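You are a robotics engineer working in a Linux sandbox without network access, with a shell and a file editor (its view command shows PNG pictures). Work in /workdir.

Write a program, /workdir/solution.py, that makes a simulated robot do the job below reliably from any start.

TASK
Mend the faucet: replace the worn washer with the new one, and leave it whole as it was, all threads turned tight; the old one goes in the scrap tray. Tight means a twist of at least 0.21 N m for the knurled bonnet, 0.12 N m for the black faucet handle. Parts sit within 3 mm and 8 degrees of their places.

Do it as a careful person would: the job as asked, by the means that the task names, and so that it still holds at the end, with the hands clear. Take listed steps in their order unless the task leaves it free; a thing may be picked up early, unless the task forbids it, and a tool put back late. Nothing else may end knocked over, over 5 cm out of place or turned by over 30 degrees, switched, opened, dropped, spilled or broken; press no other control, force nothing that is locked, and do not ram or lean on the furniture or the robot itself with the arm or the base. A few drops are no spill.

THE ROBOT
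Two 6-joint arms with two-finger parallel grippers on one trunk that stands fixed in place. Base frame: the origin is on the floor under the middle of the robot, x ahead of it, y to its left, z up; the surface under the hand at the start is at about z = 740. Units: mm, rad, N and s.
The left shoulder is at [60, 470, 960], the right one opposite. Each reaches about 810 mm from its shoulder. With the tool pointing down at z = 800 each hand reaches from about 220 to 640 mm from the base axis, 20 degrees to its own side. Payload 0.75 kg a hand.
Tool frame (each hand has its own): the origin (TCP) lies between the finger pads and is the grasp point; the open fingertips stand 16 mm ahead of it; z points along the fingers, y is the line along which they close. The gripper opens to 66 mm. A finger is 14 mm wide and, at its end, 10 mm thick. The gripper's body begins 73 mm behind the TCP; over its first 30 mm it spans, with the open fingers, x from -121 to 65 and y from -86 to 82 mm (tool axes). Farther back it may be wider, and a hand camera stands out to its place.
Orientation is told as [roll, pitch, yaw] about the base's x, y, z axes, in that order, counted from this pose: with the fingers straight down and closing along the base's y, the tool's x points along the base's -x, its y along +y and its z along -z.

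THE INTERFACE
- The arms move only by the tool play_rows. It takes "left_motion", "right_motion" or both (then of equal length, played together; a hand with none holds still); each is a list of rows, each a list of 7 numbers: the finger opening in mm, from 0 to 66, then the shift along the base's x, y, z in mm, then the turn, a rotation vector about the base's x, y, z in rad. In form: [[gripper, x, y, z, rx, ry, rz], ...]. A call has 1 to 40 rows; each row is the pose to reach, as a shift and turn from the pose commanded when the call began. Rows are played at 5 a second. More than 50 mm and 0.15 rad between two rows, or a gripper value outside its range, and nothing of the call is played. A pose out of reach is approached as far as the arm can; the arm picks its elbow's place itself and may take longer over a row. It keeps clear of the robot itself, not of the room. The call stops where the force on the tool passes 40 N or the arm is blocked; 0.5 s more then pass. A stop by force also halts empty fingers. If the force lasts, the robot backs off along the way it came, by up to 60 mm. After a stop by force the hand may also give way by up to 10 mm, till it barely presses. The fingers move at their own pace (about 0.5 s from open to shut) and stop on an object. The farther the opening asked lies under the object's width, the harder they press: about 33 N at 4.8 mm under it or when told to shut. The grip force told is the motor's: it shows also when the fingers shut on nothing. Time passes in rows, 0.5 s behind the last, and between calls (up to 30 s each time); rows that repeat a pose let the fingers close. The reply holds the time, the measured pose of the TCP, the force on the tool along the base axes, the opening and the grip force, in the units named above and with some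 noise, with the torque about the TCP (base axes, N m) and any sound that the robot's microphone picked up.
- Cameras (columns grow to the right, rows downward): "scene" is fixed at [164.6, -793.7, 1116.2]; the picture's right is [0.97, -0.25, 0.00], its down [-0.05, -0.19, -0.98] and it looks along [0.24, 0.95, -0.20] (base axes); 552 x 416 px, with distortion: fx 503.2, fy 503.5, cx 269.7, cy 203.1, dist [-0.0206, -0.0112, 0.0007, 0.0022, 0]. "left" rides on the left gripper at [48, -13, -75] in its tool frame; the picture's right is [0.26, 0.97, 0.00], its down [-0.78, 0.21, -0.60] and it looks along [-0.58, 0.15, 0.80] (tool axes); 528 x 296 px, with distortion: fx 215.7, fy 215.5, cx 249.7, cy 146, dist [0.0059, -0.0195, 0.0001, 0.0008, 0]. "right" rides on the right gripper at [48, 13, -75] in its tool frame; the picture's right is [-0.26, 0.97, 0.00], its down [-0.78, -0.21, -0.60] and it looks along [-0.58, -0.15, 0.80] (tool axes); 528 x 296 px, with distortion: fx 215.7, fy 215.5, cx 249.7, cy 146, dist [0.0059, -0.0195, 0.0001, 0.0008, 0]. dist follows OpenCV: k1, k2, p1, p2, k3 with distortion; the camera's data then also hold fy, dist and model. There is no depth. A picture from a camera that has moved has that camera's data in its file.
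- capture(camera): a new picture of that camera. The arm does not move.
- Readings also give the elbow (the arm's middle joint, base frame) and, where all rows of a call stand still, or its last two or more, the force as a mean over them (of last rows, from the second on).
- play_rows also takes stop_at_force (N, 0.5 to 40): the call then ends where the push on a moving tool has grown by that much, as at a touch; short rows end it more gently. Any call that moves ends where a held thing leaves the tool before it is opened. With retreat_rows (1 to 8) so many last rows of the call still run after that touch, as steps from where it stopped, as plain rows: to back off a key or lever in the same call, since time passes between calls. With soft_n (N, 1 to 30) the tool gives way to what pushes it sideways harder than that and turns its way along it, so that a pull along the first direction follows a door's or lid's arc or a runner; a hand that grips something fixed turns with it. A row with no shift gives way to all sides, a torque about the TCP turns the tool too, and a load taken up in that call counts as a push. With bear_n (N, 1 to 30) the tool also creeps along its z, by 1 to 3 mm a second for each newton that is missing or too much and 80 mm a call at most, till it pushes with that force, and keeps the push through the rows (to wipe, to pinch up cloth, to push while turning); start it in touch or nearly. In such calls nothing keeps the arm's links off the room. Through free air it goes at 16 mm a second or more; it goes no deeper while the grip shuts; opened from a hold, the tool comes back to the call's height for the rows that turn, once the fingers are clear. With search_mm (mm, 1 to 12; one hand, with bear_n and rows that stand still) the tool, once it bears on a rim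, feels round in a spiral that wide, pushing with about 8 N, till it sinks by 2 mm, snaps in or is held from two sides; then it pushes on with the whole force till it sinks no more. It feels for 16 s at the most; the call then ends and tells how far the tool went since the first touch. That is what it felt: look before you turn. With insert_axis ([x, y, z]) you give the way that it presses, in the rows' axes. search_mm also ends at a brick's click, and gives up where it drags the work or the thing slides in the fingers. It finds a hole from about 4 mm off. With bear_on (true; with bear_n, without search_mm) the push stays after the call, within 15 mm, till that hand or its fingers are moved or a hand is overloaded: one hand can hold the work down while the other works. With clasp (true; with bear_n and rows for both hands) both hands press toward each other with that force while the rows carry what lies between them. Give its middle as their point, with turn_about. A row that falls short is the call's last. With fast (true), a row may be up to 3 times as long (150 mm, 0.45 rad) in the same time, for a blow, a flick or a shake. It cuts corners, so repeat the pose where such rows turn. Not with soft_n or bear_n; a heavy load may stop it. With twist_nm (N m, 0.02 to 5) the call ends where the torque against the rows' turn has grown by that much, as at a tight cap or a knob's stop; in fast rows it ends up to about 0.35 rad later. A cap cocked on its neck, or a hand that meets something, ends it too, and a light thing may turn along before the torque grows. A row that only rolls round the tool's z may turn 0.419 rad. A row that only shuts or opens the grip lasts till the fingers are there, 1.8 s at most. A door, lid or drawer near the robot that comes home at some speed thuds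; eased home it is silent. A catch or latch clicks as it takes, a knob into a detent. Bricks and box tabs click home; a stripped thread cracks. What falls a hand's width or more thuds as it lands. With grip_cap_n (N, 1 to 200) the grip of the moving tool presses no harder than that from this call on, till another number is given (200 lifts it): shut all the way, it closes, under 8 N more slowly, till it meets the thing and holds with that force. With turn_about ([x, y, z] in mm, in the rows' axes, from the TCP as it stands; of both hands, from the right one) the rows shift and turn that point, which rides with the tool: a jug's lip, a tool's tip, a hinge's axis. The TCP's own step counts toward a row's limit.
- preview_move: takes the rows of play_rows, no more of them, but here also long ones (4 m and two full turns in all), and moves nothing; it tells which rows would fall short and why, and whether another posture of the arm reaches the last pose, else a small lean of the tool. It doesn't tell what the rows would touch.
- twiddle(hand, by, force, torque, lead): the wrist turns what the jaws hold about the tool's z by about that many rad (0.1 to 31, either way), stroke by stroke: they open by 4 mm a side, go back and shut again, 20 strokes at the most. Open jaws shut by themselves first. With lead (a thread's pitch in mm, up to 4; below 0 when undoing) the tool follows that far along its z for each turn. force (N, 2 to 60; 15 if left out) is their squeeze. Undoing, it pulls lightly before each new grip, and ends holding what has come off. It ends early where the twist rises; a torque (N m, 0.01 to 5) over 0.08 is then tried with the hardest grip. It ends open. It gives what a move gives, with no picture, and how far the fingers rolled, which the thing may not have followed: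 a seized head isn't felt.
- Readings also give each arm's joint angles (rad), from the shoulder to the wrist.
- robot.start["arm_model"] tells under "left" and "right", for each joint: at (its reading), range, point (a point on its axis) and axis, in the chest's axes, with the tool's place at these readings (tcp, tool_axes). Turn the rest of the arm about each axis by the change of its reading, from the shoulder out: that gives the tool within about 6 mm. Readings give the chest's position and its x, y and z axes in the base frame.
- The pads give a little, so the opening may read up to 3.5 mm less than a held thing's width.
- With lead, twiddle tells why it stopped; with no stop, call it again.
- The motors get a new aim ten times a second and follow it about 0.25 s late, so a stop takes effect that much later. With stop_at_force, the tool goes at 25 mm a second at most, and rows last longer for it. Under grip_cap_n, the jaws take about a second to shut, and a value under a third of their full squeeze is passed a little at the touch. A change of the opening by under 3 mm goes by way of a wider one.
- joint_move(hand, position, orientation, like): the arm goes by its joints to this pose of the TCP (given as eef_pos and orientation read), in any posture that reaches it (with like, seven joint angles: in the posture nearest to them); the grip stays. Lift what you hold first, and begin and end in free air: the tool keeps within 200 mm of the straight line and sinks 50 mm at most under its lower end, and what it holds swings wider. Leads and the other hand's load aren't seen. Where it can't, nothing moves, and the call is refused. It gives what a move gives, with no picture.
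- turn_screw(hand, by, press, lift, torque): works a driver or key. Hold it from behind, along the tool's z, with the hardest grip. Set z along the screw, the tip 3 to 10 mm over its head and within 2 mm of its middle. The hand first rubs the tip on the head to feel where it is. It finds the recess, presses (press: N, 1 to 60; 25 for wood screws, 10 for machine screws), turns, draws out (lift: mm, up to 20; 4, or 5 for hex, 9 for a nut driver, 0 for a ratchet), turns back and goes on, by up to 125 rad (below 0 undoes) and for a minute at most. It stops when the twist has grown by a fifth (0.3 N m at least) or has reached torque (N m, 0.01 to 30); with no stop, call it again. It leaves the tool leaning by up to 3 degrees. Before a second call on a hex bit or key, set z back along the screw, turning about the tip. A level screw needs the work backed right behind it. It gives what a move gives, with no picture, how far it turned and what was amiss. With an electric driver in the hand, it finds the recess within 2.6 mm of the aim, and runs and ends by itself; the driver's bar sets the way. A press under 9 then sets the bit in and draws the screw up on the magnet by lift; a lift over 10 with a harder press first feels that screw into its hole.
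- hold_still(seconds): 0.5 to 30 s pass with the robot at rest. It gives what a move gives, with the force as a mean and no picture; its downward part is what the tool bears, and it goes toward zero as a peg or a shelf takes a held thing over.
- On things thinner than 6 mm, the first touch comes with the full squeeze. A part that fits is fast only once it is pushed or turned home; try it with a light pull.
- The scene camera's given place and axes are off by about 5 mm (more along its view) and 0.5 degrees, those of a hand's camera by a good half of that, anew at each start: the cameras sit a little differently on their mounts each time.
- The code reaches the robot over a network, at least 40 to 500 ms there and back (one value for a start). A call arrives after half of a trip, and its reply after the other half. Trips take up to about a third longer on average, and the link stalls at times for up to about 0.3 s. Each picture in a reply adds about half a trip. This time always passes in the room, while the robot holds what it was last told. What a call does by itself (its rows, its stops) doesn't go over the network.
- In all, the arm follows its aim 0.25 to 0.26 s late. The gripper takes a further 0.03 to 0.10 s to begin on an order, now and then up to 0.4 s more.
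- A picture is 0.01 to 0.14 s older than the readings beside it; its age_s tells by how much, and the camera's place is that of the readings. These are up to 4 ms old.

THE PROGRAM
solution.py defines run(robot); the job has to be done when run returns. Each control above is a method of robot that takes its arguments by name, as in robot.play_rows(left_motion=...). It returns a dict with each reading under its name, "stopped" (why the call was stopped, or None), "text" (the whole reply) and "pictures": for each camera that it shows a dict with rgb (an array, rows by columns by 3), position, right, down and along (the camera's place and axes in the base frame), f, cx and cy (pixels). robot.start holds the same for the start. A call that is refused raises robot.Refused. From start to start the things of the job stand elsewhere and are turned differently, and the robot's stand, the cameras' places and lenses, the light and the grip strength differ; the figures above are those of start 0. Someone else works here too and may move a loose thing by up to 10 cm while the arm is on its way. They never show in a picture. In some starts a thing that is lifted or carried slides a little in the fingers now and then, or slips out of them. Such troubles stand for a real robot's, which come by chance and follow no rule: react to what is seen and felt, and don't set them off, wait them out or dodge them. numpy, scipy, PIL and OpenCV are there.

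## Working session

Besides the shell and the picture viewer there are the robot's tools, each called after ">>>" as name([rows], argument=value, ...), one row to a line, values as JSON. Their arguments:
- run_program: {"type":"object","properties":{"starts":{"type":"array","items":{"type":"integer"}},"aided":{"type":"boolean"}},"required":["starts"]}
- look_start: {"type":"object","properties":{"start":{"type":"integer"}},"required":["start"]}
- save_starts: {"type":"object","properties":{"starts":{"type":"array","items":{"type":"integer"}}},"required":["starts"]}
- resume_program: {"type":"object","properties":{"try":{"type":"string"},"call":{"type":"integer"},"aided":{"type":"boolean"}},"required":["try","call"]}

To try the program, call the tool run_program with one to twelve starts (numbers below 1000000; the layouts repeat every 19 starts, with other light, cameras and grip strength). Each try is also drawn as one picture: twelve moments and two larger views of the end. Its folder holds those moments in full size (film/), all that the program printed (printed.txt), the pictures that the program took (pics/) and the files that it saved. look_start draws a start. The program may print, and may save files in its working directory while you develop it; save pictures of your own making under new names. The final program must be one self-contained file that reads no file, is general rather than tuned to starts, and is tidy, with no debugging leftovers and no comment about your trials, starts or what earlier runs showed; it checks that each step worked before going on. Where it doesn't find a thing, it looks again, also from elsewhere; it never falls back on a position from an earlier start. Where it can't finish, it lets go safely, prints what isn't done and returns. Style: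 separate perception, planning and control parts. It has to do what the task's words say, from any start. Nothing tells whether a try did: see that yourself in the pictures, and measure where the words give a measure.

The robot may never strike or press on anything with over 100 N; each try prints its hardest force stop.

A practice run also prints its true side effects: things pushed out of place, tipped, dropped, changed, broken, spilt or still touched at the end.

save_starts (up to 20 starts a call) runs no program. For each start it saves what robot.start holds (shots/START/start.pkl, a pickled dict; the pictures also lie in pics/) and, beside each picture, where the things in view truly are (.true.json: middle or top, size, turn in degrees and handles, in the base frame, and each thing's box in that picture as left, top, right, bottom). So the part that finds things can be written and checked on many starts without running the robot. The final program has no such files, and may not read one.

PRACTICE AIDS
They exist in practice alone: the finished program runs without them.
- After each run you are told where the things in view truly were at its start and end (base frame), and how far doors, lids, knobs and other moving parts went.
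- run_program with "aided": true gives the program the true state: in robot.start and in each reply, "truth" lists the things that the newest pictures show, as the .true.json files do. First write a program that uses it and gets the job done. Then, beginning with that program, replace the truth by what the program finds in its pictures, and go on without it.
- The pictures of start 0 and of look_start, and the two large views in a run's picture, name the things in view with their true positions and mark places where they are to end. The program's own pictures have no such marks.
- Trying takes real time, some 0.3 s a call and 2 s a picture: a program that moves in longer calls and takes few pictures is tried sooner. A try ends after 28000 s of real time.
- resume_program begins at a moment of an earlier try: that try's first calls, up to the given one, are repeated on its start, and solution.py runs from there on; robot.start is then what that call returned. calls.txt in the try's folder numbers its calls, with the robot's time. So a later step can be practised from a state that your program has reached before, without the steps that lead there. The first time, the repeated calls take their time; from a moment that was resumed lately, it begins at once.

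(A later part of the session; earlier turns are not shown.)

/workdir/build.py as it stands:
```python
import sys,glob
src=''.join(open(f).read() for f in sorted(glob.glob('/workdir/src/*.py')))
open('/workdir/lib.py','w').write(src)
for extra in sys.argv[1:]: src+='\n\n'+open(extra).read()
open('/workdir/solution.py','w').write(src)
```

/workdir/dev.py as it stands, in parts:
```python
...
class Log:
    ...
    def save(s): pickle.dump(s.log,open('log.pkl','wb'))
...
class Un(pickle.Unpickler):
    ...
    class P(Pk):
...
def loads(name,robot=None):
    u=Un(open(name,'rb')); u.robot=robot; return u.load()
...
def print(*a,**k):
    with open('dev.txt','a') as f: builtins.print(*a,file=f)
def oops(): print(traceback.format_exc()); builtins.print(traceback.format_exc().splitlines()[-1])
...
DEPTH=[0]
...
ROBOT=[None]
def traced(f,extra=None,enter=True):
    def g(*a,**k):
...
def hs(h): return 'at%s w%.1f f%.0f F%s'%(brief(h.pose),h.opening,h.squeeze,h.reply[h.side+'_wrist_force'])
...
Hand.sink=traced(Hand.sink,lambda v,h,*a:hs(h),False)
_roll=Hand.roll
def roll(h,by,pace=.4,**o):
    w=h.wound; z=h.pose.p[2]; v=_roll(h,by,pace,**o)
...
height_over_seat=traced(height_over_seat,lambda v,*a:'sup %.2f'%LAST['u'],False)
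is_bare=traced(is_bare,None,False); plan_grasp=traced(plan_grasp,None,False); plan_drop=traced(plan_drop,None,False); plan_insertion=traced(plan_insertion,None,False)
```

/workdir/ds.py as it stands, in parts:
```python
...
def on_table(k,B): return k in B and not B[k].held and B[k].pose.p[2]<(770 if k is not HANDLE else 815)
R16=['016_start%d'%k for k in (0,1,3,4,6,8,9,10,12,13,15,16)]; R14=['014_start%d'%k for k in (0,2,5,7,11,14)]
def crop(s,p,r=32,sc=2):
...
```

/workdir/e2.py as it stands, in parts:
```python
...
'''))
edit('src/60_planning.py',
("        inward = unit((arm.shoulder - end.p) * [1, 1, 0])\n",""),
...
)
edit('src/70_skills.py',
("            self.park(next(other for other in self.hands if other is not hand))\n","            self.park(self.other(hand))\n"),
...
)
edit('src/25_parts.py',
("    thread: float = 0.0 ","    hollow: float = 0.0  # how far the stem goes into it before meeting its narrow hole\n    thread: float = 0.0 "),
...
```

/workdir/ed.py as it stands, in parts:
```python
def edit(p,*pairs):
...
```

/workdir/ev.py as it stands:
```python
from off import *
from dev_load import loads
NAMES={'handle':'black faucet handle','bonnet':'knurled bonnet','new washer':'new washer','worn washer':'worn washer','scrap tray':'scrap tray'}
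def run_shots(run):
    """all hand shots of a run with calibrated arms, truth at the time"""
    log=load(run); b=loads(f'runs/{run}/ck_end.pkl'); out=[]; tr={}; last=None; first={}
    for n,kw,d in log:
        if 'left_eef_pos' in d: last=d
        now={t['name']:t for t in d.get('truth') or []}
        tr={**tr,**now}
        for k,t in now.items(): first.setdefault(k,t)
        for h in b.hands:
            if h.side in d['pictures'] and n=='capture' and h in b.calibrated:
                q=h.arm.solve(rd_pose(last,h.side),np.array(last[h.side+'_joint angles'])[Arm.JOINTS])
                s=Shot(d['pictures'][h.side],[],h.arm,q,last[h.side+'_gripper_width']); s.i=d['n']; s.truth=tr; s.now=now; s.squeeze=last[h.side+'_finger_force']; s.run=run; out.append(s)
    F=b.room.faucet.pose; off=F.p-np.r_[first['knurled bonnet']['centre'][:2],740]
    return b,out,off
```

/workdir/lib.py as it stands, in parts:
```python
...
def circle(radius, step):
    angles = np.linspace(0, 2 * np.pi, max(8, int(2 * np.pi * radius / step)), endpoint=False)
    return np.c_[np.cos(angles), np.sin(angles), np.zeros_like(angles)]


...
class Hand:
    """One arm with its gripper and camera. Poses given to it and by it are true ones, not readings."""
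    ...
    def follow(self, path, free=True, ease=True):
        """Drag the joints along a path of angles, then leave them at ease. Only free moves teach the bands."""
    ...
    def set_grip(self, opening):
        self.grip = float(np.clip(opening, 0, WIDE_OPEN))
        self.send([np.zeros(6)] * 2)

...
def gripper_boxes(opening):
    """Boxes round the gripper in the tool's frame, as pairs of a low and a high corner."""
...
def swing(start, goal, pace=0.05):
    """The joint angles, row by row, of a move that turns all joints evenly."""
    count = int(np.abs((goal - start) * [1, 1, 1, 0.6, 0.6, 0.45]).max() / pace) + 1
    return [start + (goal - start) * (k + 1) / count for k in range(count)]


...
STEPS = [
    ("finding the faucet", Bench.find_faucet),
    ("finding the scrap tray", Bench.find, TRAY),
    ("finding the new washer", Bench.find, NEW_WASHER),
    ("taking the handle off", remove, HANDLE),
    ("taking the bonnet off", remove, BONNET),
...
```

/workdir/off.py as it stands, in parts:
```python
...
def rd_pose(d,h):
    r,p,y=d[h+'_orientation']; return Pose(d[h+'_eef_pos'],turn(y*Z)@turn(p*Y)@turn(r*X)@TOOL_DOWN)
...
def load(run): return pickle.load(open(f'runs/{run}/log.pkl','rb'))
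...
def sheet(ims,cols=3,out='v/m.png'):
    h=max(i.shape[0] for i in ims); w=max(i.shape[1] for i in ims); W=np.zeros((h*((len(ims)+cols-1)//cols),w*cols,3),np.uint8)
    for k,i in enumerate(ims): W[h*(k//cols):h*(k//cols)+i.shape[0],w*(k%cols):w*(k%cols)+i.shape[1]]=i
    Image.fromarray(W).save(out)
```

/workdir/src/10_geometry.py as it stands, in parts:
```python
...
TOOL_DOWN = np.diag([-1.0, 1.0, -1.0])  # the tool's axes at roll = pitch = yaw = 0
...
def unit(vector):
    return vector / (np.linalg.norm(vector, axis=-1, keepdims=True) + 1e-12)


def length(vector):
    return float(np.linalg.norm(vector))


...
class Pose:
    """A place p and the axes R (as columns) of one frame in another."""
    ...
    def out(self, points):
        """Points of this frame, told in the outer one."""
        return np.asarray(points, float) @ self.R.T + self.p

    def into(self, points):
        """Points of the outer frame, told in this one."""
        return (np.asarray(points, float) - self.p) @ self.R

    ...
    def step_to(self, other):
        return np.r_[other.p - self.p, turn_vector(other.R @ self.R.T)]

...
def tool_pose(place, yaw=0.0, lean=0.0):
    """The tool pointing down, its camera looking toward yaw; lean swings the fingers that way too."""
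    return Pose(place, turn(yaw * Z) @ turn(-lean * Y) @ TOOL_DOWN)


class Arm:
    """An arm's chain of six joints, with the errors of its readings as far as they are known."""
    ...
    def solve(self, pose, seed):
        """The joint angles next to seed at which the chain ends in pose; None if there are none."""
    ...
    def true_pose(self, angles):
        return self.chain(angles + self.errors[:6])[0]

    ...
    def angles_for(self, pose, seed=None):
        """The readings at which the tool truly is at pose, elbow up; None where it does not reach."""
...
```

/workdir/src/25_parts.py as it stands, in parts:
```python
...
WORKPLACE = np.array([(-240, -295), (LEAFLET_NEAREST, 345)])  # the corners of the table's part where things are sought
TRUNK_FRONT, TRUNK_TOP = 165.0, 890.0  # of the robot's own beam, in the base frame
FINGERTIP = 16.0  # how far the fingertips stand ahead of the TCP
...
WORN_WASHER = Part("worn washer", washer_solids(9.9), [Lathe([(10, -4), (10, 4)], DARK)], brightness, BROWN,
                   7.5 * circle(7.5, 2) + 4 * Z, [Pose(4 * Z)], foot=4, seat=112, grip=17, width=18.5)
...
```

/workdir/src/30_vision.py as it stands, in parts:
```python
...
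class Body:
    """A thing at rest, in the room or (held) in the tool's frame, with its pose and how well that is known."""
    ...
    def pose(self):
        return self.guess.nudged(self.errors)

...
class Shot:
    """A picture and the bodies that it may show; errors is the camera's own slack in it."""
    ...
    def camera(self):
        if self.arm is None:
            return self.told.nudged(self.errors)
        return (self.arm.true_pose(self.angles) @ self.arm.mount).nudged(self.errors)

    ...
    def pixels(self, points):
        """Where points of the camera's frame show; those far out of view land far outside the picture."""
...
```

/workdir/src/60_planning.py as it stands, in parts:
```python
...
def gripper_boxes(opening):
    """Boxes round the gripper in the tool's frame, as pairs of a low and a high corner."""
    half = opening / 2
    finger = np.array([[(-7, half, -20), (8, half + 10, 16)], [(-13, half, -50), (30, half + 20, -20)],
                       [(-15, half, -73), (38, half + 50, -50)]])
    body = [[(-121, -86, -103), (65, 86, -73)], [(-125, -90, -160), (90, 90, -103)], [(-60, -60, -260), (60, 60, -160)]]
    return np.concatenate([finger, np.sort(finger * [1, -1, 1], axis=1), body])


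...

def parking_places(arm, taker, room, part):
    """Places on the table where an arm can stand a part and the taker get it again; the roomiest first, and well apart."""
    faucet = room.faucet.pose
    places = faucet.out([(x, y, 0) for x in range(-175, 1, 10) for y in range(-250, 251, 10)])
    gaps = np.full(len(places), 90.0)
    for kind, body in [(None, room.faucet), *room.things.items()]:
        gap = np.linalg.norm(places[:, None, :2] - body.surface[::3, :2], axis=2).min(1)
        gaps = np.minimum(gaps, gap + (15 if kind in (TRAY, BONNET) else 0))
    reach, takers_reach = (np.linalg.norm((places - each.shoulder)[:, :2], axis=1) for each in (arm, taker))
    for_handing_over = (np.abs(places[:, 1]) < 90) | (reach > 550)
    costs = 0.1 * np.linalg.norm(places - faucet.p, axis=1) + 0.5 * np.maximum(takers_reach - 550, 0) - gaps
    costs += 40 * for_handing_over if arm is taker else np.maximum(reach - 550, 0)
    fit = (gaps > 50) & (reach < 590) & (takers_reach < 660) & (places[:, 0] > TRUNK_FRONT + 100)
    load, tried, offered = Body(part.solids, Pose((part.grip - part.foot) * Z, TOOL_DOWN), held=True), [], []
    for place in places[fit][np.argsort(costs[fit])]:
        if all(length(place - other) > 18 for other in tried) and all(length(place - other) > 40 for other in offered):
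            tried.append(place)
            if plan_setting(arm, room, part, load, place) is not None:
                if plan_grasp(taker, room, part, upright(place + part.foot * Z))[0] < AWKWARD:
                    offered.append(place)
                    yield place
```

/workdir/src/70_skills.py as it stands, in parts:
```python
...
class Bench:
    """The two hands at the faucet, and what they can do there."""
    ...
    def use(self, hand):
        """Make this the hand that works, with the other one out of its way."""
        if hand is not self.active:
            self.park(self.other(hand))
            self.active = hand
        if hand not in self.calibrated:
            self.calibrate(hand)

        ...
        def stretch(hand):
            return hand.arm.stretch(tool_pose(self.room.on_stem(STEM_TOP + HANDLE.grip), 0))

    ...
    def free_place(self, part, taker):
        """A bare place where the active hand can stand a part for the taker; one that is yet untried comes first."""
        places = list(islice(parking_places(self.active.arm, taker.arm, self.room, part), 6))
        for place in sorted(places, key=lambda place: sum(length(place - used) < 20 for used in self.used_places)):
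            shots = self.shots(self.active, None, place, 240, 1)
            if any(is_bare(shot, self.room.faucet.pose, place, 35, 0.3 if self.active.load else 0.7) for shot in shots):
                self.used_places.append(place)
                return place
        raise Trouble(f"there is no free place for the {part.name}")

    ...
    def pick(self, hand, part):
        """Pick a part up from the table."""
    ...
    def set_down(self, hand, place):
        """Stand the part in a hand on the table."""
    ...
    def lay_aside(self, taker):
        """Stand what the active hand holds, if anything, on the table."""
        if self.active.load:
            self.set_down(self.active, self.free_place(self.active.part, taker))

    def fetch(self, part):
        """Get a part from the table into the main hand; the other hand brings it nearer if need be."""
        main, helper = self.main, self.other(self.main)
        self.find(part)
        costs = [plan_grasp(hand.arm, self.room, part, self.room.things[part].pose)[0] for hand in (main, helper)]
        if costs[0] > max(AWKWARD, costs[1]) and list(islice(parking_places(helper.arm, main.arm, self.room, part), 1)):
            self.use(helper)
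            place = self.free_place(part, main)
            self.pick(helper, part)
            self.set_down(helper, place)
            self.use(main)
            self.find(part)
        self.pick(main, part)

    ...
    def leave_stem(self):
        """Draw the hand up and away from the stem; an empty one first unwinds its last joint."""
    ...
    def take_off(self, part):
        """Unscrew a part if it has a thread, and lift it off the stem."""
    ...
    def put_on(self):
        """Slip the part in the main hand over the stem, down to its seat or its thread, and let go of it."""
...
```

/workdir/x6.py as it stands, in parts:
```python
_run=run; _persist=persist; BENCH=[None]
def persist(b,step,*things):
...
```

View /workdir/runs/016_start16/film.png

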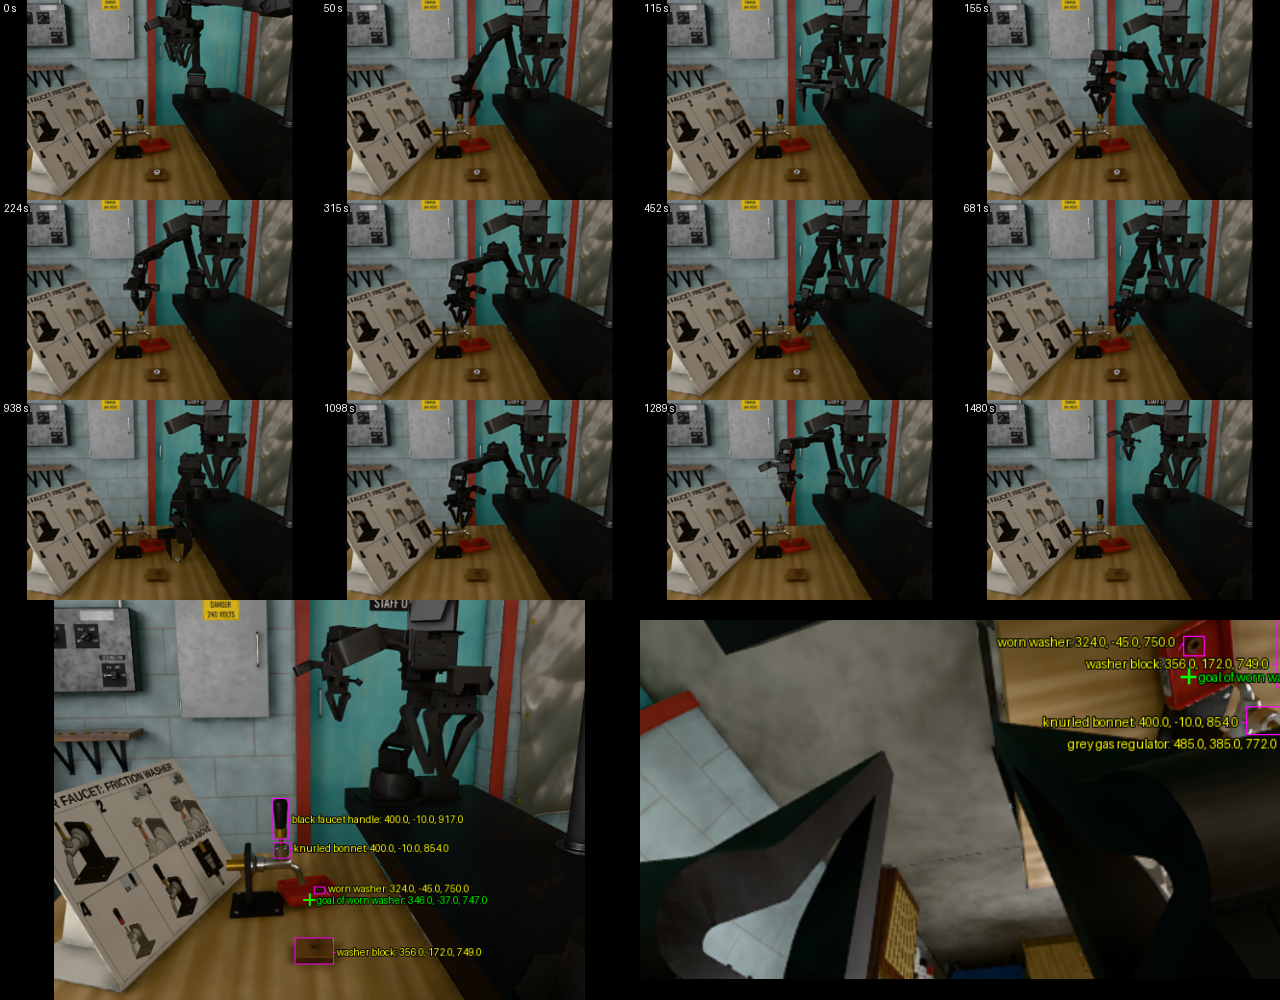

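```bash
cd /workdir && cat > t40.py <<'E'
from ds import *
import glob,sys
ims=[]
for run in ('016_start3','016_start9','016_start4','016_start13','016_start1','016_start10'):
    log=load(run); b=loads(f'runs/{run}/ck_end.pkl'); pic=log[0][2]['pictures']['scene']
    for f in sorted(glob.glob(f'runs/{run}/film/*.png'))[1:]:
        t=int(f.split('_')[-1][:-5]); ds=[d for n,kw,d in log if 'time_s' in d and 'left_eef_pos' in d]; d=min(ds,key=lambda d:abs(d['time_s']-t))
        if abs(d['time_s']-t)>.6: continue
        rgb=np.array(Image.open(f).convert('RGB')); s=Shot({**pic,'rgb':rgb},[]); h=b.main
        q=h.arm.solve(rd_pose(d,h.side),np.array(d[h.side+'_joint angles'])[Arm.JOINTS]); P=h.arm.true_pose(q)
        view=P.R.T@unit(P.p-s.camera.p)
        if rgb.shape[1]!=552 or max(abs(view[:2]))<.9 or P.p[2]<860: continue
        sc=4; im=cv2.resize((255*s.rgb**.5).astype(np.uint8),None,fx=sc,fy=sc,interpolation=cv2.INTER_CUBIC); ax=0 if abs(view[1])>.9 else 1
        px=lambda p:tuple(int(x) for x in (s.pixels(s.camera.into(P.out(p)))+.5)*sc)
        for lo,hi in gripper_boxes(d[h.side+'_gripper_width'])[6:]:
            c=np.zeros((4,3)); c[:,ax]=[lo[ax],hi[ax],hi[ax],lo[ax]]; c[:,2]=[lo[2],lo[2],hi[2],hi[2]]
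            cv2.polylines(im,[np.array([px(x) for x in c])],True,(0,255,0) if ax==0 else (255,255,0),1)
        cv2.circle(im,px((0,0,0)),3,(255,0,0),-1); u=px((0,0,-110)); r=int(170*503/length(P.p-s.camera.p)*sc)
        im=np.pad(im,((r,r),(r,r),(0,0)))[u[1]:u[1]+2*r,u[0]:u[0]+2*r]; ims.append((-max(abs(view[:2])),ax,cv2.resize(im,(440,440))))
print(len(ims)); ims.sort(key=lambda x:x[0]); sheet([i for _,a,i in ims if a==0][:3]+[i for _,a,i in ims if a==1][:3],3)
E
OMP_NUM_THREADS=1 python t40.py
```

```text
0Traceback (most recent call last):
  File "/workdir/t40.py", line 20, in <module>
    print(len(ims)); ims.sort(key=lambda x:x[0]); sheet([i for _,a,i in ims if a==0][:3]+[i for _,a,i in ims if a==1][:3],3)
                                                  ~~~~~^^^^^^^^^^^^^^^^^^^^^^^^^^^^^^^^^^^^^^^^^^^^^^^^^^^^^^^^^^^^^^^^^^^^^
  File "/workdir/off.py", line 28, in sheet
    h=max(i.shape[0] for i in ims); w=max(i.shape[1] for i in ims); W=np.zeros((h*((len(ims)+cols-1)//cols),w*cols,3),np.uint8)
ValueError: max() iterable argument is empty
```

View /workdir/v/m.png

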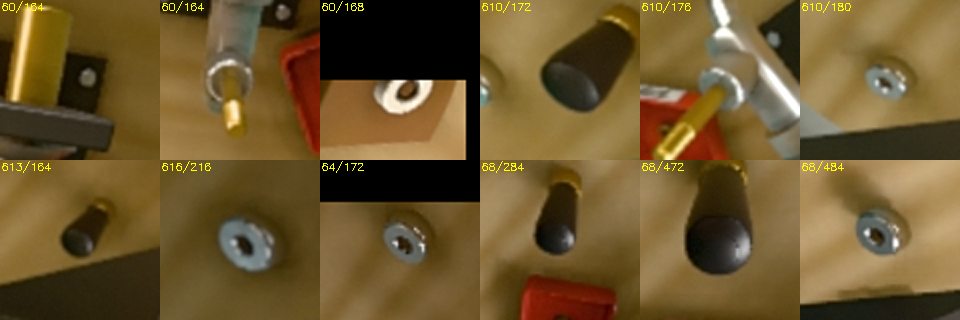

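```bash
cd /workdir && cat > x7.py <<'E'
def run(robot):
    r=Log(robot)
    try:
        h=Hand(r,'right'); cam=np.array(r.start['pictures']['scene']['position']); p=np.array([290,-380,930.]); v=np.arctan2(*(p-cam)[1::-1])
        h.set_grip(30)
        for yaw in (v-np.pi/2,v,v-np.pi):
            q=h.arm.angles_for(tool_pose(p,yaw)); h.follow(swing(h.angles,q)); r.capture(camera='scene')
        q=h.arm.angles_for(tool_pose((330,-60,900),1.0)); h.follow(swing(h.angles,q))
        for yaw,lean in ((0,0),(.8,0),(1.57,0),(2.4,0),(3.14,0),(-1.57,0),(0,.4),(.8,.4),(3.14,-.4)):
            lo,hi=120,400; txt=''
            for _ in range(7):
                x=(lo+hi)/2; st=h.aim.step_to(tool_pose((x,-20,770),yaw,lean)); st2=h.aim.step_to(tool_pose((x+60,-20,900),yaw,lean))
                t=r.r.preview_move(right_motion=[[30,*st2.tolist()],[30,*st.tolist()]])['text']
                if 'short' in t and 'no row' not in t.lower() and 'none' not in t.lower(): lo=x; txt=t
                else: hi=x; ok=t
            c=np.array([(x,y,z) for pair in gripper_boxes(30) for x in pair[:,0] for y in pair[:,1] for z in pair[:,2]]); w=tool_pose((hi,-20,770),yaw,lean).out(c)
            print(yaw,lean,'x',hi,'box front',w[w[:,2]<890,0].min().round(),txt[:150])
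        print(ok)
    except Exception: oops()
    r.save()
E
python build.py dev.py x7.py
```

```text
(no output)
```

>>> run_program(starts=[0], aided=true)

```text
start 0: the program ran to its end; ended at 47 s after 74 calls; force stops 0; side effects: none; picture: runs/017_start0/film.png
truly, at the start (base frame, mm): new washer middle [317.0, 173.0, 756.0], turned -67.0 degrees; knurled bonnet middle [400.0, -10.0, 854.0], turned -90.0 degrees; black faucet handle middle [400.0, -10.0, 917.0], turned -90.0 degrees; scrap top [375.0, -119.0, 744.0], turned -60.0 degrees; washer block middle [317.0, 173.0, 749.0], turned -67.0 degrees; scrap tray middle [375.0, -119.0, 751.0], turned -60.0 degrees
truly, at the end (base frame, mm): new washer middle [317.0, 173.0, 756.0], turned -67.0 degrees; knurled bonnet middle [400.0, -10.0, 854.0], turned -90.0 degrees; black faucet handle middle [400.0, -10.0, 917.0], turned -90.0 degrees; scrap top [375.0, -119.0, 744.0], turned -60.0 degrees; scrap tray middle [375.0, -119.0, 751.0], turned -60.0 degrees; washer block middle [317.0, 173.0, 749.0], turned -67.0 degrees; leaflet middle [710.0, 21.0, 873.0], turned -85.0 degrees
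```

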